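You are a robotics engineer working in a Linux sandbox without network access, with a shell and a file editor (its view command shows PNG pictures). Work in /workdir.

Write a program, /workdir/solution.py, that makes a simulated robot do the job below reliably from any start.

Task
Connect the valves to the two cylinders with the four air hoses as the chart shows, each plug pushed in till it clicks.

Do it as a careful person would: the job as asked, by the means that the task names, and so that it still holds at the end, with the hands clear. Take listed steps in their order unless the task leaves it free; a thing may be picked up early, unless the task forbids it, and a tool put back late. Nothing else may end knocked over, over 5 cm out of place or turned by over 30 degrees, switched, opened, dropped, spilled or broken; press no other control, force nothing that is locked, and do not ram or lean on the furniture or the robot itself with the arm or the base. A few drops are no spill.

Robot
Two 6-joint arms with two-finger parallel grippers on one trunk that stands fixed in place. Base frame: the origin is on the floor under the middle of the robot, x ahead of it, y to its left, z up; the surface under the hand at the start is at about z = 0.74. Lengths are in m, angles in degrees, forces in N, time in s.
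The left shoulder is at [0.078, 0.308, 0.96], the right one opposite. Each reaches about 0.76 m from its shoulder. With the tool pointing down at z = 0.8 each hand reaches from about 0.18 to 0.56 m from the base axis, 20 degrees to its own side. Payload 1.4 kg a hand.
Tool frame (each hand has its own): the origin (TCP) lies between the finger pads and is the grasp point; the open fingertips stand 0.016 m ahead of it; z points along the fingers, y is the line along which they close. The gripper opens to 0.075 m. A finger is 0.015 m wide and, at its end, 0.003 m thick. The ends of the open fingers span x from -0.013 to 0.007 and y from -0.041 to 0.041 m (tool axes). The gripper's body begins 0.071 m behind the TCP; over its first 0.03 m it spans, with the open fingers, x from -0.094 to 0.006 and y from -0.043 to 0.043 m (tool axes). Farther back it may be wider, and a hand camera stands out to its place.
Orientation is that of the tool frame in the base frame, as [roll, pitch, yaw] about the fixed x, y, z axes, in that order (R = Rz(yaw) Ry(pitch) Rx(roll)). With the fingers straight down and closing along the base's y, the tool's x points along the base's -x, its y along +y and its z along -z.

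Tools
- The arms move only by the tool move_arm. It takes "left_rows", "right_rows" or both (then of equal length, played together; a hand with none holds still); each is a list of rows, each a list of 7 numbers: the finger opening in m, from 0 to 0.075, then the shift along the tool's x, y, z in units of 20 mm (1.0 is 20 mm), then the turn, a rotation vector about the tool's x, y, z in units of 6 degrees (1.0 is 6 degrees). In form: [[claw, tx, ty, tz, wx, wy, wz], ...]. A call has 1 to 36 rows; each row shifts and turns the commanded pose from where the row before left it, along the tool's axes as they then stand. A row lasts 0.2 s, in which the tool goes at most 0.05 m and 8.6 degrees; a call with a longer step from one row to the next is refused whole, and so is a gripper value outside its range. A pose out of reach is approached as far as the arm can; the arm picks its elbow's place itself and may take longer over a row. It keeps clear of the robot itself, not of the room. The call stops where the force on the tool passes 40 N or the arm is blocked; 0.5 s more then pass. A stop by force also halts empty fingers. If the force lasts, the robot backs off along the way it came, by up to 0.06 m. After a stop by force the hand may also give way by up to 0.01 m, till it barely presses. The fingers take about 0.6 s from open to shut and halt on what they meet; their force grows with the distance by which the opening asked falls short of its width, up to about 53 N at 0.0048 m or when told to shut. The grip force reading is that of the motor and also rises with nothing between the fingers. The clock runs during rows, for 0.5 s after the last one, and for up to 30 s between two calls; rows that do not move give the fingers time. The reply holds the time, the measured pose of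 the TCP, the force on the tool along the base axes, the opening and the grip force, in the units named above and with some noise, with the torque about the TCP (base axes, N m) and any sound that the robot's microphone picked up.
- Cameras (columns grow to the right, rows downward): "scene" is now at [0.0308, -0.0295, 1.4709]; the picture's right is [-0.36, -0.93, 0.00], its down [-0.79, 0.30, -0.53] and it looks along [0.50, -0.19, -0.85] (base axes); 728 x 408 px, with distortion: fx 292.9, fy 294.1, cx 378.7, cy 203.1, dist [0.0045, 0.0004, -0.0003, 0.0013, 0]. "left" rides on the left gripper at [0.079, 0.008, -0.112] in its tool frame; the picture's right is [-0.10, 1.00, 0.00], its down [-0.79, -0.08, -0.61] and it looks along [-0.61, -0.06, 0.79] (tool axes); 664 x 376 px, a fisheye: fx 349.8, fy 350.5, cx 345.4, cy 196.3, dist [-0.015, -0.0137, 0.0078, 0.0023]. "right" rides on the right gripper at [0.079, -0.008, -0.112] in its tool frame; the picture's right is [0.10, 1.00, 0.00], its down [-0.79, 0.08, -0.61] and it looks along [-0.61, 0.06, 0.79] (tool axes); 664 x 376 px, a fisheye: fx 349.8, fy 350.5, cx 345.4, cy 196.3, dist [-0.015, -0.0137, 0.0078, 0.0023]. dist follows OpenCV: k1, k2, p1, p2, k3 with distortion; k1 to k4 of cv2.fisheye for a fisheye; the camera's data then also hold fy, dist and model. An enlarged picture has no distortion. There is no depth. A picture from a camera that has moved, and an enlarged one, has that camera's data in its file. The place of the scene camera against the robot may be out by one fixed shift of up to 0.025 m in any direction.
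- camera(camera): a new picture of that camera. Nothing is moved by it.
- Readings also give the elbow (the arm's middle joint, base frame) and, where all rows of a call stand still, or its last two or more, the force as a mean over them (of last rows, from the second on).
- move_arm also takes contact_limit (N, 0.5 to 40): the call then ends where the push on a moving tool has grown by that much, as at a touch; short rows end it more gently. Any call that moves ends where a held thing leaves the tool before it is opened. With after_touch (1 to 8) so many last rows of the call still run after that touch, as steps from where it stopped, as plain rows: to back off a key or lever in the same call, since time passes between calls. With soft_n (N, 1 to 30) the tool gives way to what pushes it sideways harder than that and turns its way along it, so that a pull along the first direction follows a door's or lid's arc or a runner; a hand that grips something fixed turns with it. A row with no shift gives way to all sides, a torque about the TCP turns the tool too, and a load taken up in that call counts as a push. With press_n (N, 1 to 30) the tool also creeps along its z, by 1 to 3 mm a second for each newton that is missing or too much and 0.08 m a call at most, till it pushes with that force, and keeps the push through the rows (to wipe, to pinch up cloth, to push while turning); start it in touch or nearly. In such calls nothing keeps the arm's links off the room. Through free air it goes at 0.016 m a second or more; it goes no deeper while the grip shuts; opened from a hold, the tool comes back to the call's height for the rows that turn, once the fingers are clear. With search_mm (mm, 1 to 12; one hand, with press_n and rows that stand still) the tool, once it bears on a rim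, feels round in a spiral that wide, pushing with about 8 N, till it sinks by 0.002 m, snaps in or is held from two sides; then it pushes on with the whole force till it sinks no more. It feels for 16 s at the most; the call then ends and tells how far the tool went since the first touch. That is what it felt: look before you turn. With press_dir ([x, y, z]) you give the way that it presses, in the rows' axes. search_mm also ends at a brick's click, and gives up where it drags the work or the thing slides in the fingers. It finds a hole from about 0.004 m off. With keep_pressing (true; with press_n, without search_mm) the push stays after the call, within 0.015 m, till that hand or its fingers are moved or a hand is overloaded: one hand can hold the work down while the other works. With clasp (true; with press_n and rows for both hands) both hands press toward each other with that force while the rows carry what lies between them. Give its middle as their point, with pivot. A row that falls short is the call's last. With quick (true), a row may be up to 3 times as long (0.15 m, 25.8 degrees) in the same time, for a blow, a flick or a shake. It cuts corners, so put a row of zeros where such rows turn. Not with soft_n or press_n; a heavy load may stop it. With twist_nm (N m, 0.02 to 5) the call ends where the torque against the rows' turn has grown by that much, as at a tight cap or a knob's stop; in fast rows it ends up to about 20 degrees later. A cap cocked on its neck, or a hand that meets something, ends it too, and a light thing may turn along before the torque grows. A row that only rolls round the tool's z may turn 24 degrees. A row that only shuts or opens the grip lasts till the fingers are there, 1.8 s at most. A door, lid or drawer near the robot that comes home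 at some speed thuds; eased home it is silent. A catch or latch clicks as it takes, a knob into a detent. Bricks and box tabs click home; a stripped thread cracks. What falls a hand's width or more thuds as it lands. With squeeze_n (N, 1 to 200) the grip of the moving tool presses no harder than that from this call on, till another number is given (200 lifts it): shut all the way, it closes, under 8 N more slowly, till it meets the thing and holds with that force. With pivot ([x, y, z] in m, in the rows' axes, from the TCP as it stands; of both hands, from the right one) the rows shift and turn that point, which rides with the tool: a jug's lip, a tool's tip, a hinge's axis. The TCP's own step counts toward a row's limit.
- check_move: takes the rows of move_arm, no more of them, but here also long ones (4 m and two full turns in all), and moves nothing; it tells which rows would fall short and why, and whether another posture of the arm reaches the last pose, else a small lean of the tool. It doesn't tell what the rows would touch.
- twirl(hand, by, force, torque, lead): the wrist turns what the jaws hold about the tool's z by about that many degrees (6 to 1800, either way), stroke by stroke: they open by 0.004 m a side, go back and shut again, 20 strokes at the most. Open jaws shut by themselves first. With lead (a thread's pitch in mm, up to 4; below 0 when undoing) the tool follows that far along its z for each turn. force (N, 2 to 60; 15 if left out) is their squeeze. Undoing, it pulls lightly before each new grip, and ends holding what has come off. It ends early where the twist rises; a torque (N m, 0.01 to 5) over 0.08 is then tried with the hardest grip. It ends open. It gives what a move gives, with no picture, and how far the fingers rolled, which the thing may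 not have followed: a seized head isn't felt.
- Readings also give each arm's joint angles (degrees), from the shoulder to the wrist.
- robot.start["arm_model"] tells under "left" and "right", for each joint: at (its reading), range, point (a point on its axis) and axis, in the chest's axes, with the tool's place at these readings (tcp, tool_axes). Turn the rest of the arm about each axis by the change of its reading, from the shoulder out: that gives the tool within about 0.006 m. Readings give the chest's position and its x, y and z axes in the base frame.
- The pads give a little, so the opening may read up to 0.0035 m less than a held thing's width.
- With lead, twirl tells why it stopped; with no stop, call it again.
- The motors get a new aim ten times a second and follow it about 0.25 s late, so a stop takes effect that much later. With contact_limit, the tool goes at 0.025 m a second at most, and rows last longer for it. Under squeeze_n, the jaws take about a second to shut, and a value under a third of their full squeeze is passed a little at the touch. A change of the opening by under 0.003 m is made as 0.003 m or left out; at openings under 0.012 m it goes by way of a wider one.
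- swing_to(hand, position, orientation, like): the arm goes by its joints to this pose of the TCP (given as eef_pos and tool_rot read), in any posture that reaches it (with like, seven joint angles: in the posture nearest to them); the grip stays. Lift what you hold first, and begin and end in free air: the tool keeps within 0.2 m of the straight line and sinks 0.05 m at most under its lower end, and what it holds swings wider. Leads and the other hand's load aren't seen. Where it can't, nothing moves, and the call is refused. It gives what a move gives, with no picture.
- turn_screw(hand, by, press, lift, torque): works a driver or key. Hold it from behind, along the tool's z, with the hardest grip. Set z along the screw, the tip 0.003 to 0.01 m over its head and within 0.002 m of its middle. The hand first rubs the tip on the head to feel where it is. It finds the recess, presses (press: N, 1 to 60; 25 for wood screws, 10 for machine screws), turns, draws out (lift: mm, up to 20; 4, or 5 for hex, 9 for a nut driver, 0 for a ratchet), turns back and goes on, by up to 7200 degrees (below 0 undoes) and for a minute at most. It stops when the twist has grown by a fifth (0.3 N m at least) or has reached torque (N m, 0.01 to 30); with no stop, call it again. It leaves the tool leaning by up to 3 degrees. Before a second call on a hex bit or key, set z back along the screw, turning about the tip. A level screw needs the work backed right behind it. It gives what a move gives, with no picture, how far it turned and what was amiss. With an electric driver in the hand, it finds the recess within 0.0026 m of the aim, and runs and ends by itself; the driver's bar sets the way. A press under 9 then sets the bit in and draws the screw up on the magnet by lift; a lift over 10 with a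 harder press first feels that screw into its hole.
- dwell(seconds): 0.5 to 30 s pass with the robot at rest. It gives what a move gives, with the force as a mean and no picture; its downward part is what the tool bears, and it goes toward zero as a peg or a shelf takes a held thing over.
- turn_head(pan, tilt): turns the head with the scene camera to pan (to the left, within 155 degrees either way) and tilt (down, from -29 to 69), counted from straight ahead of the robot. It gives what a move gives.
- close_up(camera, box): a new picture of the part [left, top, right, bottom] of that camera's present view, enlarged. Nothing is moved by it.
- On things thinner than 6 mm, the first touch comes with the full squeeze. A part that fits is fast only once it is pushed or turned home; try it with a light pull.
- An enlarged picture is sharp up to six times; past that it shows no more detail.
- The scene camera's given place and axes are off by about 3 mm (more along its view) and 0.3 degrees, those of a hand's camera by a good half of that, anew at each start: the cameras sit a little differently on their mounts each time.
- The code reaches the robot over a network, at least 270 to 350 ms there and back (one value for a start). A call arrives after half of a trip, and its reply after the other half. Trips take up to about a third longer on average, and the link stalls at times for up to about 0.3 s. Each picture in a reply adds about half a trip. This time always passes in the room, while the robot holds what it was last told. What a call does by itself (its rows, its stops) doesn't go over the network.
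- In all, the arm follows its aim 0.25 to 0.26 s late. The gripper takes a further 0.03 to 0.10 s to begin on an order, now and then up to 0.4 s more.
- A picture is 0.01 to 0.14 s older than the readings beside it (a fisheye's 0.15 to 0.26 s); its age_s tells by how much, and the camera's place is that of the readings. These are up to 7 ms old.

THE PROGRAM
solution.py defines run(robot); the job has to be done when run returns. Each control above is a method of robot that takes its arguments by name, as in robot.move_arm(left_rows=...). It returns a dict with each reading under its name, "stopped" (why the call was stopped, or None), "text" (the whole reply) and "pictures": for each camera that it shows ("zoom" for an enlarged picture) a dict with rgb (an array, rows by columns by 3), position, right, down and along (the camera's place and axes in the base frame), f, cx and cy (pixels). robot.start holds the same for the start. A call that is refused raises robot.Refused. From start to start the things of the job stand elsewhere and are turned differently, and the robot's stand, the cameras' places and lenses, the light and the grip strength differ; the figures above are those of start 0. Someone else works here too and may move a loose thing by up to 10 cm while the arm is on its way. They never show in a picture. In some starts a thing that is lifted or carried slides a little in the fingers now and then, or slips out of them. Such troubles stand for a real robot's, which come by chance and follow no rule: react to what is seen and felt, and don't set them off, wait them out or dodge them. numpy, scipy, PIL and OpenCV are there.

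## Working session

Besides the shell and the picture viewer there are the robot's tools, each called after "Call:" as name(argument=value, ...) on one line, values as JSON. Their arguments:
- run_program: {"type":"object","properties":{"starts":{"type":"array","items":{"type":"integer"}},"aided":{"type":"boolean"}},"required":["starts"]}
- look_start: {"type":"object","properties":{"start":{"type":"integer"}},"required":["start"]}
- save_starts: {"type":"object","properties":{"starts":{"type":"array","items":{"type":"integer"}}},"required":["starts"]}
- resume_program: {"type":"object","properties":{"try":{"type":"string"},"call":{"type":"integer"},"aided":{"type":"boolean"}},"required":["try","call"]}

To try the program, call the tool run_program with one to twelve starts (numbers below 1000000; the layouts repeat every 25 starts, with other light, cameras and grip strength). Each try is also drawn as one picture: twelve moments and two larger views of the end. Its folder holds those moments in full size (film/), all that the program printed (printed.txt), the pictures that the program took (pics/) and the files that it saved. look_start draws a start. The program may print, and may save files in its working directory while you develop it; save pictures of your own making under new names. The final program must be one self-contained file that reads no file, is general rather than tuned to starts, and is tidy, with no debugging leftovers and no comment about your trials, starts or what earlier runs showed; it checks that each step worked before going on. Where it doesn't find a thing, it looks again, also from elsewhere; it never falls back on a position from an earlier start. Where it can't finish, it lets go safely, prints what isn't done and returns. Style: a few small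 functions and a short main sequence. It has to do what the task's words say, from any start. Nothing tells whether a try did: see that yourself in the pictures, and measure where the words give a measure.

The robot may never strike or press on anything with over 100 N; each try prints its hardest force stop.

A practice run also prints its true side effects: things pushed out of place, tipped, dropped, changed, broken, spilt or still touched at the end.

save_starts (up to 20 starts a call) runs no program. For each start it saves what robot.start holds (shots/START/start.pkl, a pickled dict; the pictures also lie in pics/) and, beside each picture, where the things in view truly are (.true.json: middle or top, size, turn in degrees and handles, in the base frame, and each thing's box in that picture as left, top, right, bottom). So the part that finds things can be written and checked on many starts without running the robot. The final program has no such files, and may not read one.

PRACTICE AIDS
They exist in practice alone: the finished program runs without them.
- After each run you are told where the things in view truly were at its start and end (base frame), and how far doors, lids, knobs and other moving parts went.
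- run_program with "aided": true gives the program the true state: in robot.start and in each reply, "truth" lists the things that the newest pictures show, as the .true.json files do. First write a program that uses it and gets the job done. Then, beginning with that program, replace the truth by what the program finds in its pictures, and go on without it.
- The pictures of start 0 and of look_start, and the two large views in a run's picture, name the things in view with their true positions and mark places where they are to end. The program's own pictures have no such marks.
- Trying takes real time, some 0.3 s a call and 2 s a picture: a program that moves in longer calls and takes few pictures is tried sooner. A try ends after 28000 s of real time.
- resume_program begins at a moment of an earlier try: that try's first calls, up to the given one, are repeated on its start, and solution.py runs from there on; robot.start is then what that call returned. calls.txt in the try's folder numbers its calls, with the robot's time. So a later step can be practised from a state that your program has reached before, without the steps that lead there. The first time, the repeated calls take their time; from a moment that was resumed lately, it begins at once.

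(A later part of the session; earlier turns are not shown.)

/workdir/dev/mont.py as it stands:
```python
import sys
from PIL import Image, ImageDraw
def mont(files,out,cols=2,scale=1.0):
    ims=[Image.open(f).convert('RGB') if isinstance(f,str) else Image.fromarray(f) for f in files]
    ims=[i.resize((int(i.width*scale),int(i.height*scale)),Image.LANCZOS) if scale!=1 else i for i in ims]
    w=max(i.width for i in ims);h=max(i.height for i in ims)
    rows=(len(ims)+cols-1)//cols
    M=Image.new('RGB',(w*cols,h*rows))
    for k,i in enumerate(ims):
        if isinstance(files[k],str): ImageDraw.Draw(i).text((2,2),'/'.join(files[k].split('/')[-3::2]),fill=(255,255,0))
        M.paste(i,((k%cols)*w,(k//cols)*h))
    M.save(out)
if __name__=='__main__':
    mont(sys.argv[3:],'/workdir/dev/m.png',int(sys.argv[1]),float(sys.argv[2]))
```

```bash
cd /workdir && cat src/f_job.py src/z_debug.py
```

```text
# ---------------------------------------------------------------- the job

# Points on the fingers, the gripper's body and the camera, in the hand's frame.
HAND_SHAPE = np.vstack(
    [grid(np.linspace(-0.006 - 0.7 * back, 0.007, 5), np.array([-1, 0, 1]) * (0.019 + 0.25 * back), [0.014 - back])
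     for back in np.arange(0, 0.085, 0.01)]
    + [grid(np.linspace(-0.094, 0.006, 6), span(0.043, 0.0215), [-0.071]),
       grid([0.065, 0.095], span(0.025, 0.025), [-0.10, -0.13])])


def clear_of_rig(hand):
    points = apply(hand, HAND_SHAPE)[:, None]
    outside = np.maximum(RIG_BOXES[..., 0] - points, points - RIG_BOXES[..., 1]).clip(0)
    return norm(outside, axis=2).min() > 0.002


class Job:
    def __init__(self, robot):
        self.robot = robot
        self.arms = [Arm(robot, "left"), Arm(robot, "right")]
        self.rig = np.eye(4)        # as the head camera sees it
        self.head = None
        self.chart = {}
        self.plugged = set()

    def turn_head(self, pan, tilt):
        self.robot.turn_head(pan=pan, tilt=tilt)
        self.head = self.robot.camera(camera="scene")["pictures"]["scene"]

    def look(self, point, width):
        """A view from the head that is so wide at this point."""
        whole = View(self.head, self.rig)
        times = whole.grey.shape[1] / (width * whole.scale(np.array(point)))
        return View(close_up(self.robot, "scene", whole.axes @ (point - whole.eye), times), self.rig)

    def survey(self):
        """Finds the rig and reads the chart; then each hand finds the rig for itself."""
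        for arm in self.arms:
            arm.park()
        for pan, tilt in ((0, 55), (8, 50), (-8, 50)):
            self.turn_head(pan, tilt)
            self.rig = np.eye(4)
            self.rig, hits = find_rig(self.look((0.52, 0, TABLE_Z), 1.2))
            log("rig", show(self.rig), round(hits))  #D
            self.chart = read_chart(self.look((0.25, 0, 0.15), 0.75)) if hits > 300 else {}
            if self.chart:
                break
        require(self.chart, "the rig or the chart can't be made out")
        for arm, name in zip(self.arms, "BC"):
            arm.origin, port = self.rig, port_pose(name)
            for back in (0.08, 0.11, 0.06):
                arm.travel(tool((-back, 0.9 * port[1, 3], SAFE_Z - 0.02), 0, 25), SAFE_Z)
                seen, hits = find_port(arm.look(port[:3, 3], 1.3), port, 0.045)
                log(arm.side, show(inv(port) @ seen), round(hits))  #D
                if hits > 300:
                    arm.origin = arm.origin @ frame(arm.pose[:3, 3] - apply(port @ inv(seen), arm.pose[:3, 3]))
                    break
            arm.park()
            require(hits > 300, f"the {arm.side} hand's camera can't make out the ports")

    def see_table(self):
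        table = Table([self.look((-0.07, y, 0), 0.78) for y in (0.28, -0.28)])
        save_table(table)  #D
        return table

    def arms_for(self, port):
        """The arms that can plug into a port, the nearer one first."""
        hand = port_pose(port) @ inv(TIP) @ GRIP
        return sorted((arm for arm in self.arms if arm.reaches(shifted(hand, (0.02, 0, 0.01)))),
                      key=lambda arm: -arm.sign * (arm.origin @ hand)[1, 3])

    def grips(self, plug, port, grips):
        """The arms and grips that can take a plug as it lies, the best first."""
        arms = self.arms_for(port)
        arms += [arm for arm in self.arms if arm not in arms]
        return ((arm, grip) for grip in grips for arm in arms if clear_of_rig(plug @ grip)
                and all(arm.reaches(raised(plug @ frame(yaw=yaw) @ grip, height))
                        for yaw, height in ((-8, 0), (8, 0), (0, SAFE_Z - 0.02))))

    def lay_out(self, arm, grip, room, port, y, side):
        """Lays the held end down in a free place near y, turned so that the next grip gets further.

        side is that toward which its hose trails: 1 for the left.
        """
        taker = self.arms_for(port)[0] if grip is GRIP else arm
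        easiest = 45 if grip is GRIP else 120
        area = np.vstack([FINGER_PRINTS, [(-0.03, 0, 0), (0, 0, 0), (TIP_X, 0, 0)]])

        def cost(place):
            spare = min(room(apply(place, area)), 0.02)
            return norm(place[:2, 3] - (-0.165, y)) + abs(side * angles(place)[0] + easiest) / 1000 - 8 * spare

        places = [frame((x, y + dy, LYING_Z), -side * turn)
                  for x, dy, turn in grid(np.arange(-0.18, -0.07, 0.015), span(0.16, 0.02), range(15, 170, 10))]
        place = next((place for place in sorted(places, key=cost) if arm.reaches(raised(place @ grip, 0.1))
                      and all(taker.reaches(place @ frame(yaw=yaw) @ GRIP) for yaw in (-20, 20))), None)
        require(place is not None, "there is no place to lay the plug")
        log("  lay", show(place), room(apply(place, area)))  #D
        carry(arm, raised(place @ grip, 0.02))
        set_down(arm)

    def fetch(self, table, colour, port, start, y, side):
        """Draws a plug that can't be gripped into the open by its hose."""
        path, room = table.trace(colour, start)[::-1], table.room(colour)
        along = np.r_[0, norm(np.diff(path, axis=0), axis=1).cumsum()]
        holds = []
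        for length in np.arange(0.04, min(along[-1] - 0.01, 0.16), 0.01):
            ahead, here, behind = interp1d(along, path, axis=0)(length + span(0.01, 0.01))
            hold = frame(here, np.degrees(np.arctan2(*(ahead - behind)[1::-1])))
            holds.append((length - 10 * min(room(apply(hold, FINGER_PRINTS)), 0.012), length, hold))
        for _, length, hold in sorted(holds, key=lambda each: each[0]):
            to_plug = frame((min(length, 0.06), 0, LYING_Z - HOSE_R))
            grips = [inv(to_plug) @ tool((0, 0, 0.010), yaw, 10) for yaw in (180, 0)]
            for arm, grip in self.grips(hold @ to_plug, port, grips):
                log("fetch", colour, arm.side, show(hold), length)  #D
                pick_hose(arm, hold @ to_plug @ grip)
                return self.lay_out(arm, grip, room, port, y, side)
        raise Setback(f"the {colour} hose can't be gripped")

    def advance(self, table, colour, side, by_hose):
        """One step with a hose that came from this side: lays an end out, or plugs it in."""
        first, second = sorted(self.chart[colour], key=lambda name: side * PORT_Y[name])
        points, plugs = table.points(table.hoses[colour]), table.plugs[colour]
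        require(len(points), f"the {colour} hose is not in sight")
        if first in self.plugged:
            port, start, y, side = second, (-0.04, PORT_Y[first], 0), PORT_Y[second], -side
        else:
            trailing = np.array([1, 0.7 * side, 0])
            port, start, y = first, points[(points @ trailing).argmax()], 0
            plugs = sorted((plug for plug in plugs if plug[:3, 3] @ trailing < (points @ trailing).min() + 0.1),
                           key=lambda plug: plug[:3, 3] @ trailing)
        arm, grip = next(self.grips(plugs[0], port, [GRIP, *OTHER_GRIPS]), (None, None)) if plugs else (None, None)
        if arm is None or by_hose:
            return self.fetch(table, colour, port, start, y, side)
        room = table.room(colour)
        log("pick", colour, arm.side, show(plugs[0]), "fwd" if grip is GRIP else show(grip), "for", port)  #D
        pick_plug(arm, colour, plugs[0], grip, OPEN if room(apply(plugs[0], FINGER_PRINTS)) > 0.003 else 0.025)
        if grip is not GRIP or arm not in self.arms_for(port):
            return self.lay_out(arm, grip, room, port, y, side)
        beyond = 0.12 if port == first else 0
        ways = (tool((x, PORT_Y[port] - side * beyond * share, CARRY_Z), 0, 25)
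                for share in (1, 0.7, 0.4, 0) for x in ((-0.16, -0.14) if port == first else (-0.1,)))
        carry(arm, next(way for way in ways if arm.reaches(way)))
        plug_in(arm, colour, port)
        self.plugged.add(port)

    def clear_hands(self):
        for arm in self.arms:
            for _ in range(3):
                try:
                    if arm.opening == 0 and arm.gap > 0.002:
                        set_down(arm)
                    arm.park()
                    break
                except Setback as setback:
                    print(setback)
                    arm.move(opening=OPEN, rest=1)

    def connect(self, colour, side):
        setbacks = 0
        for _ in range(12):
            try:
                self.advance(self.see_table(), colour, side, by_hose=setbacks % 3 == 2)
                setbacks = 0
            except Setback as setback:
                print(f"{colour} hose: {setback}")
                setbacks += 1
            self.clear_hands()
            if self.plugged >= set(self.chart[colour]) or setbacks > 3:
                return

    def order(self):
        """The hoses and their sides: the right ones first, and of each side the one that goes farther."""
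        table = self.see_table()
        sides = {colour: 1 if table.points(table.hoses[colour])[:, 1].sum() > 0 else -1 for colour in self.chart}
        return sorted(sides.items(), key=lambda hose: (hose[1], hose[1] * sum(map(PORT_Y.get, self.chart[hose[0]]))))


def run(robot):
    robot = Counted(robot)  #D
    job = Job(robot)
    try:
        job.survey()
        for colour, side in job.order():
            job.connect(colour, side)
    except Setback as setback:
        print(setback)
    job.see_table()  #D
    empty = [port for port in PORT_Y if port not in job.plugged]
    print(f"Not done: no hose in port {', '.join(empty)}." if empty else "All eight plugs clicked in.")


np.set_printoptions(precision=4,suppress=True,linewidth=200)
CALLS=[0]
def show(p): return f"{(p[:3,3]*1000).round(1)} {angles(p).round(1)}"
def log(*a):
    import builtins
    with open('log.txt','a') as f: builtins.print(f'{CALLS[0]:3d}',*a,file=f)
def print(*a):
    import builtins
    log('!!',*a);builtins.print(CALLS[0],*a)
class Counted:
    def __init__(s,r): s.r=r;s.start=r.start;s.Refused=r.Refused
    def __getattr__(s,n):
        def f(**k):
            CALLS[0]+=1
            r=getattr(s.r,n)(**k)
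            odd=[l for l in r['text'].split('\n') if not l.startswith(('left','right','chest','head','t:','stops so far'))]
            if odd and n=='move_arm': log('     >>',odd,r['left_wrist_force'],r['right_wrist_force'])
            return r
        return f
def save_table(t):
    im=np.ascontiguousarray((t.view.rgb.clip(0,1.27)**0.7*200).astype(np.uint8))
    for c in COLOURS:
        cv2.drawContours(im,cv2.findContours(np.uint8(t.hoses[c]),cv2.RETR_LIST,cv2.CHAIN_APPROX_NONE)[0],-1,dict(blue=(0,255,255),black=(0,160,0),yellow=(255,255,0),red=(255,0,0))[c])
        for p in t.plugs[c]:
            a,b=t.view.project(apply(p,[(0,0,0),(0.035,0,0)])).astype(int);cv2.line(im,a,b,(255,0,255),2)
    cv2.imwrite(f'table_{CALLS[0]:04d}.jpg',im[...,::-1])
def _rec(name):
    import pickle
    fn=globals()[name]
    def g(view,*a):
        r=fn(view,*a)
        d=dict(view.__dict__);d['rgb']=cv2.imencode('.png',(d['rgb']*128).clip(0,255).round().astype(np.uint8))[1];del d['grey']
        pickle.dump((d,a,r),open(f'rec_{CALLS[0]:04d}_{name}.pkl','wb'));return r
    globals()[name]=g
for _n in('find_loose_plug','find_held_plug','find_port'):_rec(_n)
```

```bash
cd /workdir && ls runs/024_start21 | head -80; cut -c1-220 runs/024_start21/log.txt | head -230
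```

```text
calls.txt
film
film.png
log.txt
pics
printed.txt
rec_0008_find_port.pkl
rec_0011_find_port.pkl
rec_0018_find_loose_plug.pkl
rec_0020_find_loose_plug.pkl
rec_0031_find_loose_plug.pkl
rec_0033_find_loose_plug.pkl
rec_0044_find_loose_plug.pkl
rec_0046_find_loose_plug.pkl
rec_0057_find_loose_plug.pkl
rec_0059_find_loose_plug.pkl
rec_0065_find_port.pkl
rec_0066_find_held_plug.pkl
rec_0079_find_loose_plug.pkl
rec_0081_find_loose_plug.pkl
rec_0092_find_loose_plug.pkl
rec_0094_find_loose_plug.pkl
rec_0100_find_port.pkl
rec_0101_find_held_plug.pkl
rec_0107_find_held_plug.pkl
rec_0122_find_loose_plug.pkl
rec_0124_find_loose_plug.pkl
rec_0171_find_loose_plug.pkl
rec_0173_find_loose_plug.pkl
rec_0184_find_loose_plug.pkl
rec_0186_find_loose_plug.pkl
rec_0197_find_loose_plug.pkl
rec_0199_find_loose_plug.pkl
rec_0205_find_port.pkl
rec_0206_find_held_plug.pkl
rec_0212_find_held_plug.pkl
rec_0252_find_loose_plug.pkl
rec_0254_find_loose_plug.pkl
rec_0265_find_loose_plug.pkl
rec_0267_find_loose_plug.pkl
rec_0273_find_port.pkl
rec_0274_find_held_plug.pkl
rec_0280_find_held_plug.pkl
rec_0295_find_loose_plug.pkl
rec_0297_find_loose_plug.pkl
rec_0303_find_port.pkl
rec_0304_find_held_plug.pkl
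rec_0310_find_held_plug.pkl
solution.py
table_0014.jpg
table_0016.jpg
table_0029.jpg
table_0042.jpg
table_0055.jpg
table_0071.jpg
table_0073.jpg
table_0075.jpg
table_0077.jpg
table_0090.jpg
table_0120.jpg
table_0133.jpg
table_0142.jpg
table_0151.jpg
table_0160.jpg
table_0169.jpg
table_0182.jpg
table_0195.jpg
table_0223.jpg
table_0232.jpg
table_0241.jpg
table_0250.jpg
table_0263.jpg
table_0293.jpg
table_0321.jpg
table_0326.jpg
table_0332.jpg
table_0338.jpg
  5 rig [465.6 -32.8 742. ] [-0.2 -0.   0. ] 772
  8 left [ 11.1   0.8 -16.1] [-3.2  2.4  3.2] 627
 11 right [11.9 -9.6 -2.1] [-0.1 -1.4 -1. ] 528
 16 pick black right [ -37.2 -251.1    8.7] [135.   0.   0.] [ 2.  0. 12.] [ -0.  15. 180.] for B
 18   loose [ -34.6 -253.     7.9] [137.    2.1   0. ] 145
 20   loose [ -34.2 -252.5    8.7] [136.9   1.6   0. ] 125
 22   down [-0.7 -0.7  4. ] [-0.2  0.2 -0.2] [-1.3 -0.4  3.4]
 23   gap 0.0144
 23   lay [-165.     0.     8.7] [115.   0.   0.] 0.21585387283490526
 25   set down [-1.3 -0.6  5.1]
 29 pick black right [-162.7    1.9    8.7] [105.   0.   0.] fwd for B
 31   loose [-160.6    4.4    9.8] [106.6  -1.3   0. ] 152
 33   loose [-159.8    3.2   10.3] [106.5  -0.8  -0. ] 129
 35   down [ 0.6 -0.4  1.1] [-0.1  0.   0.4] [-1.5 -1.2  1. ]
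 36   gap 0.0143
 36   lay [-165.     0.     8.7] [35.  0.  0.] 0.22275199126775722
 38   set down [-2.  -2.6  5.4]
 42 pick black right [-168.6    5.8    8.7] [50.  0.  0.] fwd for B
 44   loose [-164.5    8.1   10.1] [51.1 -2.3 -0. ] 130
 46   loose [-164.6    7.    10.8] [50.6 -1.6  0. ] 119
 48   down [0.9 0.1 0.6] [-0.  0. -0.] [-1.  -0.5 -0.2]
 49   gap 0.0143
 49   lay [-165.     0.     8.7] [35.  0.  0.] 0.22275199126775722
 51   set down [-1.  -1.4  4.4]
 55 pick black left [-164.6   -0.1    8.7] [45.  0.  0.] fwd for B
 57   loose [-160.8   10.1   15.5] [44.3 -2.5  0. ] 137
 59   loose [-159.3    9.2   14.6] [44.5 -2.3  0. ] 114
 61   down [-0.8 -1.2  2.1] [-0.2  0.2 -0.3] [ 0.2 -2.8  3.4]
 62   gap 0.0144
 65   port B [-1.5 -3.7 -3. ] [-3.1  2.9  3. ] 513
 66   held [1.1 1.  3.9] [ 1.1 27.3  0. ] 61 0.0144
 66 !! black hose: the black plug can't be seen in the fingers
 67   set down [-1.4  0.8  5.4]
 68      >> ['heard: thud'] [0.1, -0.1, 0.9] [0.1, -0.3, -0.2]
 69      >> ['heard: thud'] [-0.2, -0.6, -0.2] [-0.3, -0.6, -0.3]
 71 !! black hose: the black hose is not in sight
 73 !! black hose: the black hose is not in sight
 75 !! black hose: the black hose is not in sight
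 77 pick red right [-114.2 -271.9    8.7] [120.   0.   0.] [ 2.  0. 12.] [ -0.  15. 180.] for 4
 79   loose [-111.9 -275.4    7.2] [122.5   2.6   0. ] 142
 81   loose [-111.9 -274.     8.2] [122.5   2.    0. ] 127
 83   down [-0.3  0.3  0.2] [-0.2  0.2 -0.2] [ 0.2 -0.8 -0.2]
 84   gap 0.0146
 84   lay [-165.     0.     8.7] [115.   0.   0.] 0.2614744927697651
 86   set down [-1.   0.3  1.6]
 90 pick red right [-165.6    1.9    8.7] [110.   0.   0.] fwd for 4
 92   loose [-163.5    4.2    9.7] [107.5  -0.8  -0. ] 153
 94   loose [-163.1    3.4   10.7] [107.6  -0.3  -0. ] 130
 96   down [ 0.3 -1.   0.4] [-0.1 -0.1 -0.2] [-0.4 -0.6  0.7]
 97   gap 0.0144
100   port 4 [ 2.4 -1.4  3.8] [-0.2 -1.  -0.9] 594
101   held [-2.6 -1.2  1. ] [-0.4  0.5  0. ] 117 0.0144
102     creep -0.024 [-25.1   1.7  -0.6] [-0.1  0.4  0.2] [0. 0. 0.]
103     creep -0.019 [-19.   -0.1  -0.3] [-0.3  0.1  0.2] [-0.5 -0.9  0. ]
104     creep -0.015 [-14.7   0.6   0.4] [ 0.3 -0.3 -0.1] [-0.5 -0.9 -0. ]
105     creep -0.011 [-10.7   0.    0.1] [-0.1 -0.4 -0. ] [-0.4 -1.2  0. ]
106   port 4 [ 2.4 -1.1  3.7] [-0.3 -1.  -0.9] 525
107   held [-2.4 -1.4  0.7] [-0.3  0.6  0. ] 120 0.0143
107   port 4 [ 2.5 -1.3  3.7] [-0.3 -1.  -0.9] 90
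108     creep -0.008 [-6.8  0.1 -0.1] [0.1 0.2 0.1] [-0.3 -1.2 -0.1]
109     creep -0.005 [-4.6 -0.3  0.2] [0.1 0.2 0. ] [ 0.2 -1.2 -0.3]
110     creep -0.002 [-2.6  1.3  0.3] [0.2 0.2 0. ] [ 0.5 -1.  -0.3]
111   touch [ 3.  -0.4 -0.5] [ 0.2  0.8 -0.2] [-3.8 -0.4  2.3]
112   13 N [ 9.9  0.2 -0.3] [ 0.5  1.5 -0.2] [-1.9  0.2  2.9] False
113      >> ['heard: snap'] [0.4, -1.0, 0.3] [0.8, 0.6, 0.5]
113   push 24 [14.6  0.2  0.1] [-0.   0.7  0.5] [0.8 0.6 0.5] True
114   pull [11.7  2.4 -0.9] [0.3 0.6 0.5] [ 2.4  0.3 -0.1]
120 pick red right [-184.4 -331.2    8.7] [-70.   0.   0.] [-8.  0. 12.] [180.  10. 180.] for C
122   loose [-183.5 -334.7    9.1] [-71.8  -4.2   0. ] 144
124   loose [-182.9 -334.3    9.1] [-71.9  -4.1   0. ] 138
126   down [0.  0.1 0.2] [-0.1  0.1  0.2] [ 0.7 -0.6  0.1]
127   gap 0.0146
127   lay [-165.  -160.     8.7] [-55.   0.   0.] 0.4216213534999176
129   set down [-1.3 -0.5  5. ]
133 fetch red right [-177.1 -105.6    3. ] [-169.    0.    0.] 0.04
136   hose gap 0.004 [-0.5 -0.7  5. ]
136   lay [-165.  -160.     8.7] [-55.   0.   0.] 0.4216213534999176
137      >> ["stopped in row 14 (right hand): the force on the tool changed by as much as was asked; the commanded pose now lies on the row's line, as far along as the tool got"] [0.0, -0.3, 0.1] [0.6, -0.9, 0.2]
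137 !! red hose: the right arm stopped: stopped in row 14 (right hand): the force on the tool changed by as much as was asked; the commanded pose now lies on the row's line, as far along as the tool got
138   set down [-0.4 -0.7  5.2]
142 fetch red right [-181.4 -139.9    3. ] [-143.6    0.     0. ] 0.04
145   hose gap 0.0034 [-0.7 -0.6  6.2]
145   lay [-165.  -160.     8.7] [-55.   0.   0.] 0.4216213534999176
146      >> ["stopped in row 13 (right hand): the force on the tool changed by as much as was asked; the commanded pose now lies on the row's line, as far along as the tool got"] [-1.2, -0.3, 0.7] [1.3, -0.6, -0.3]
146 !! red hose: the right arm stopped: stopped in row 13 (right hand): the force on the tool changed by as much as was asked; the commanded pose now lies on the row's line, as far along as the tool got
147   set down [-0.1 -0.9  4.9]
151 fetch red right [-182.4 -125.3    3. ] [-137.2    0.     0. ] 0.04
154   hose gap 0.0038 [ 1.3 -1.9  7.7]
154   lay [-165.  -160.     8.7] [-55.   0.   0.] 0.4216213534999176
155      >> ["stopped in row 12 (right hand): the force on the tool changed by as much as was asked; the commanded pose now lies on the row's line, as far along as the tool got"] [1.1, -0.7, -0.1] [1.4, -0.3, 0.5]
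155 !! red hose: the right arm stopped: stopped in row 12 (right hand): the force on the tool changed by as much as was asked; the commanded pose now lies on the row's line, as far along as the tool got
156   set down [ 0.3 -1.3  6.5]
160 fetch red right [-181.8 -128.1    3. ] [-132.3    0.     0. ] 0.04
163   hose gap 0.0036 [-0.7 -1.2  6.5]
163   lay [-165.  -160.     8.7] [-55.   0.   0.] 0.4216213534999176
164      >> ["stopped in row 12 (right hand): the force on the tool changed by as much as was asked; the commanded pose now lies on the row's line, as far along as the tool got"] [0.2, 0.6, 0.3] [0.3, -1.3, -0.1]
164 !! red hose: the right arm stopped: stopped in row 12 (right hand): the force on the tool changed by as much as was asked; the commanded pose now lies on the row's line, as far along as the tool got
165   set down [-0.6 -1.5  5.1]
169 pick yellow left [-89.5 406.    8.7] [-130.    0.    0.] [ 2.  0. 12.] [ -0.  15. 180.] for D
171   loose [-98.1 396.8  11.3] [-136.7   -1.3    0. ] 122
173   loose [-95.5 395.8  11.9] [-136.4   -2.3    0. ] 136
175   down [-1.1  0.9  1.2] [ 0.6  0.4 -0.1] [-0.5  0.1  2.2]
176   gap 0.0144
176   lay [-165.     0.     8.7] [-125.    0.    0.] 0.06303547033542438
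178   set down [-1.1  0.9  3. ]
182 pick yellow left [-148.8  -10.     8.7] [-105.    0.    0.] fwd for D
184   loose [-144.7  -13.3   12.1] [-105.9   -0.5    0. ] 138
186   loose [-142.5  -12.5   13.3] [-105.8    0.     0. ] 124
188   down [-0.5  3.1  2.4] [0.5 0.2 0.4] [0.  0.  0.1]
189   gap 0.0143
189   lay [-165.     0.     8.7] [-35.   0.   0.] 0.06111638160261302
191   set down [-0.9  0.1  3.3]
195 pick yellow right [-166.6  -14.     8.7] [-50.   0.   0.] fwd for D
197   loose [-162.4  -16.3   11. ] [-50.1  -3.   -0. ] 124
199   loose [-163.5  -15.2   12.4] [-50.   -2.1   0. ] 116
201   down [-1.4 -2.8 -1.4] [ 0.5  1.4 -1.5] [ 0.4 -0.6  1. ]
202   gap 0.0144
205   port D [ 2.4 -0.4  1.3] [ 0.1 -0.9 -1. ] 354
206   held [-0.2 -1.2  2.5] [-0.  -0.6 -0. ] 102 0.0144
207     creep -0.024 [-40.1   0.3  -9.9] [ 0.9  3.4 -0.2] [0. 0. 0.]
208     creep -0.019 [-28.3  -0.2  -5.9] [0.2 1.8 0.2] [-8.6  0.  -0.7]
209     creep -0.015 [-20.3   1.1  -4.3] [ 0.4  1.1 -0.1] [-13.6   0.2  -1.1]
210     creep -0.011 [-13.8   0.2  -0.6] [0.  0.3 0.1] [-16.6  -0.3  -1.7]
211   port D [ 2.7 -1.1  1.9] [-0.2 -0.8 -1. ] 264
212   held [ 0.6 -1.1  2.5] [-0.  -0.9 -0. ] 121 0.0144
212   port D [ 2.4 -1.1  2. ] [-0.2 -0.8 -1. ] 74
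213     creep -0.008 [-7.4  0.7 -0.4] [-0.1 -0.1 -0. ] [-18.   -0.4  -1.3]
214     creep -0.005 [-4.4  1.1 -0.4] [ 0.  -0.2 -0. ] [-17.8  -0.7  -1.7]
215     creep -0.002 [-1.4  1.  -0.4] [ 0.1  0.2 -0. ] [-17.7  -1.3  -2.1]
216   touch [ 2.8  0.1 -1.6] [ 0.   1.7 -0.1] [-5.1 -0.6  5.5]
217   13 N [10.9 -0.7 -0.9] [-0.   1.5  0.2] [-3.5  1.1  5.2] False
218      >> ['heard: snap', 'stopped in row 14 (right hand): the arm was blocked; the commanded pose is now the measured one'] [0.1, -0.9, 0.2] [0.7, 0.9, -4.4]
218 !! yellow hose: the right arm stopped: stopped in row 14 (right hand): the arm was blocked; the commanded pose is now the measured one
219   set down [-13.1   0.6  24. ]
223 fetch yellow right [-177.2 -259.3    3. ] [162.3   0.    0. ] 0.04
226   hose gap 0.0044 [-2.2 -1.4 10.7]
226   lay [-165.     0.     8.7] [-35.   0.   0.] 0.0757103198987857
227      >> ["stopped in row 11 (right hand): the force on the tool changed by as much as was asked; the commanded pose now lies on the row's line, as far along as the tool got"] [-0.1, 0.4, 0.5] [0.8, -1.8, -0.4]
227 !! yellow hose: the right arm stopped: stopped in row 11 (right hand): the force on the tool changed by as much as was asked; the commanded pose now lies on the row's line, as far along as the tool got
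228   set down [-2.1 -1.6  9.2]
232 fetch yellow right [-178.  -209.5    3. ] [150.9   0.    0. ] 0.04
235   hose gap 0.0044 [-2.5 -1.4  8.9]
235   lay [-165.     0.     8.7] [-35.   0.   0.] 0.0710215450634071
236      >> ["stopped in row 8 (right hand): the force on the tool changed by as much as was asked; the commanded pose now lies on the row's line, as far along as the tool got"] [0.0, 0.8, 0.4] [2.1, -1.4, -1.0]
236 !! yellow hose: the right arm stopped: stopped in row 8 (right hand): the force on the tool changed by as much as was asked; the commanded pose now lies on the row's line, as far along as the tool got
237   set down [ 4.2 -0.4  0.3]
241 fetch yellow right [-178.2 -198.8    3. ] [153.5   0.    0. ] 0.04
244   hose gap 0.0036 [-0.9 -1.7  8.5]
244   lay [-165.     0.     8.7] [-35.   0.   0.] 0.06902413830827482
245      >> ["stopped in row 7 (right hand): the force on the tool changed by as much as was asked; the commanded pose now lies on the row's line, as far along as the tool got"] [-0.1, 1.0, -1.1] [0.7, -1.2, -1.2]
245 !! yellow hose: the right arm stopped: stopped in row 7 (right hand): the force on the tool changed by as much as was asked; the commanded pose now lies on the row's line, as far along as the tool got
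246   set down [-0.3 -1.7  1.9]
250 pick blue left [-159.7  254.8    8.7] [-145.    0.    0.] [ 2.  0. 12.] [ -0.  15. 180.] for 1
252   loose [-165.5  254.2   10.7] [-146.5   -1.     0. ] 132
254   loose [-164.5  251.9   11.6] [-146.4   -2.     0. ] 135
256   down [-3.2  2.2  1.4] [0.4 0.7 0.3] [-0.4 -0.8  2.5]
257   gap 0.0144
257   lay [-165.     0.     8.7] [-125.    0.    0.] 0.0724573100601515
259   set down [-1.8  1.6  3.1]
263 pick blue left [-145.9   -7.     8.7] [-100.    0.    0.] fwd for 1
265   loose [-141.8   -9.2   11.8] [-101.5    0.1    0. ] 137
267   loose [-139.9   -8.7   12.9] [-101.1    0.4    0. ] 118
269   down [-0.8  1.6 -0.8] [0.5 0.2 0.6] [-0.8  0.8  1.6]
270   gap 0.0144
273   port 1 [ 2.5  0.9 -1.7] [-2.8  2.7  3.7] 560
274   held [4.9 0.9 0.7] [ 0.3 -0.7  0. ] 98 0.0144
275     creep -0.024 [-19.1   0.6   4.4] [ 0.5 -0.9 -0.2] [0. 0. 0.]
276     creep -0.019 [-16.5   0.7   2.7] [ 0.6 -0.2  0. ] [ 2.9 -0.1  0.6]
277     creep -0.015 [-13.7   0.9   1.1] [ 0.2  0.1 -0. ] [ 4.5 -0.2  1.3]
278     creep -0.011 [-10.6   0.3   0.7] [ 0.1  0.1 -0. ] [ 5.4 -0.6  1.5]
279   port 1 [3.6 0.3 0.8] [-2.9  2.9  3.3] 488
280   held [6.  1.1 0.3] [ 0.7 -1.  -0. ] 102 0.0144
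280   port 1 [3.5 0.3 1. ] [-2.9  2.9  3.3] 101
281     creep -0.008 [-7.5  0.5  0.1] [ 0.  -0.3  0.3] [ 5.7 -0.7  1.8]
282     creep -0.005 [-4.9  0.1  0.4] [ 0.1 -0.4  0.3] [ 5.9 -0.9  1.6]
283     creep -0.002 [-2.2  0.5  0.8] [ 0.1 -0.1 -0.2] [ 5.9 -0.9  1.7]
284   touch [ 6.3  1.  -0.6] [-0.3  0.6  0.2] [-1.2  0.6  0. ]
285   13 N [13.2  1.7  0.3] [-0.3  1.1  0.3] [-4.1  1.3  3.3] False
286      >> ['heard: snap'] [0.6, -0.6, -0.8] [0.1, -0.1, 0.6]
286   push 24 [17.1 -0.3  0.5] [-0.2  0.4 -0.3] [ 0.6 -0.6 -0.8] True
287   pull [15.3 -0.5 -0. ] [-0.3  0.5  0. ] [ 3.7 -1.2  2.3]
293 pick blue left [-174.5  326.     8.7] [65.  0.  0.] fwd for A
295   loose [-184.3  322.1   12.6] [61.  -1.3  0. ] 142
297   loose [-181.   322.    11.1] [61.4 -1.   0. ] 127
299   down [ 1.  -0.9  1.7] [ 0.4 -0.4 -0.2] [-0.7 -1.   3.4]
300   gap 0.0144
303   port A [-3.9 -6.3 -3.7] [-2.9  3.1  2.1] 254
304   held [-1.4  1.2  0.9] [ 0.6 -1.   0. ] 122 0.0144
305     creep -0.024 [-23.    3.    4.2] [ 0.9 -0.4  0. ] [0. 0. 0.]
306     creep -0.019 [-18.5   2.3   2.3] [ 0.4 -0.3  0.2] [ 1.2 -1.2  1.6]
307     creep -0.015 [-13.9   0.5   0.8] [ 0.2 -0.3  0.2] [ 1.9 -2.2  2.4]
308     creep -0.011 [-10.5  -0.5   0.6] [-0.   0.1 -0.3] [ 2.4 -2.4  2.5]
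309   port A [-1.5 -6.1 -0.4] [-3.1  3.1  1.7] 262
310   held [-3.3  0.5  2.1] [ 0.4 -0.5  0. ] 125 0.0144
310   port A [-1.5 -6.1 -0.1] [-3.1  3.2  1.7] 75
311     creep -0.008 [-7.9 -2.5 -1.4] [-0.1  0.2  0.2] [ 2.8 -2.2  2.7]
312     creep -0.005 [-4.9 -0.9 -0.3] [-0.   0.1  0.3] [ 2.6 -0.9  2.1]
313     creep -0.002 [-1.2 -0.8  0.3] [-0.4 -0.1 -0.2] [ 2.6 -0.4  1.9]
314   touch [2.7 1.4 1.5] [-0.3  1.3  0.1] [-3.5 -0.2  2.3]
315   13 N [9.2 0.3 2.4] [-0.4  1.6  0.1] [-1.5  0.5  2.2] False
316      >> ['heard: snap', 'stopped in row 14 (left hand): the arm was blocked; the commanded pose is now the measured one'] [-0.2, -1.6, -4.7] [0.5, -0.1, -0.9]
316 !! blue hose: the left arm stopped: stopped in row 14 (left hand): the arm was blocked; the commanded pose is now the measured one
317   set down [-15.1   1.6  26. ]
321 fetch blue left [-43.4 274.9   3. ] [10.8  0.   0. ] 0.04
323      >> ['stopped in row 4 (left hand): the force on the tool passed its limit at 40 N (the readings are from after the stop); the commanded pose is now the measured one'] [0.4, -0.1, -0.5] [0.1, 0.6, -0.6]
323 !! blue hose: the left arm stopped: stopped in row 4 (left hand): the force on the tool passed its limit at 40 N (the readings are from after the stop); the commanded pose is now the measured one
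326 fetch blue left [-43.7 277.1   3. ] [8.2 0.  0. ] 0.04
329   hose gap 0.0 [-8.1  0.8 26.5]
329 !! blue hose: the fingers didn't close on the hose
332 fetch blue left [-43.4 275.6   3. ] [8.1 0.  0. ] 0.04
335   hose gap 0.0 [-8.   0.8 27. ]
335 !! blue hose: the fingers didn't close on the hose
338 !! Not done: no hose in port A, B, 2, 3, C, D.
```

```bash
cd /workdir && python3 dev/mont.py 2 0.62 runs/024_start21/table_00{16,29,42,55,71,77,90}.jpg runs/024_start21/table_01{20,33,42,69,82,95}.jpg runs/024_start21/table_02{23,63,93}.jpg
```

```text
(no output)
```

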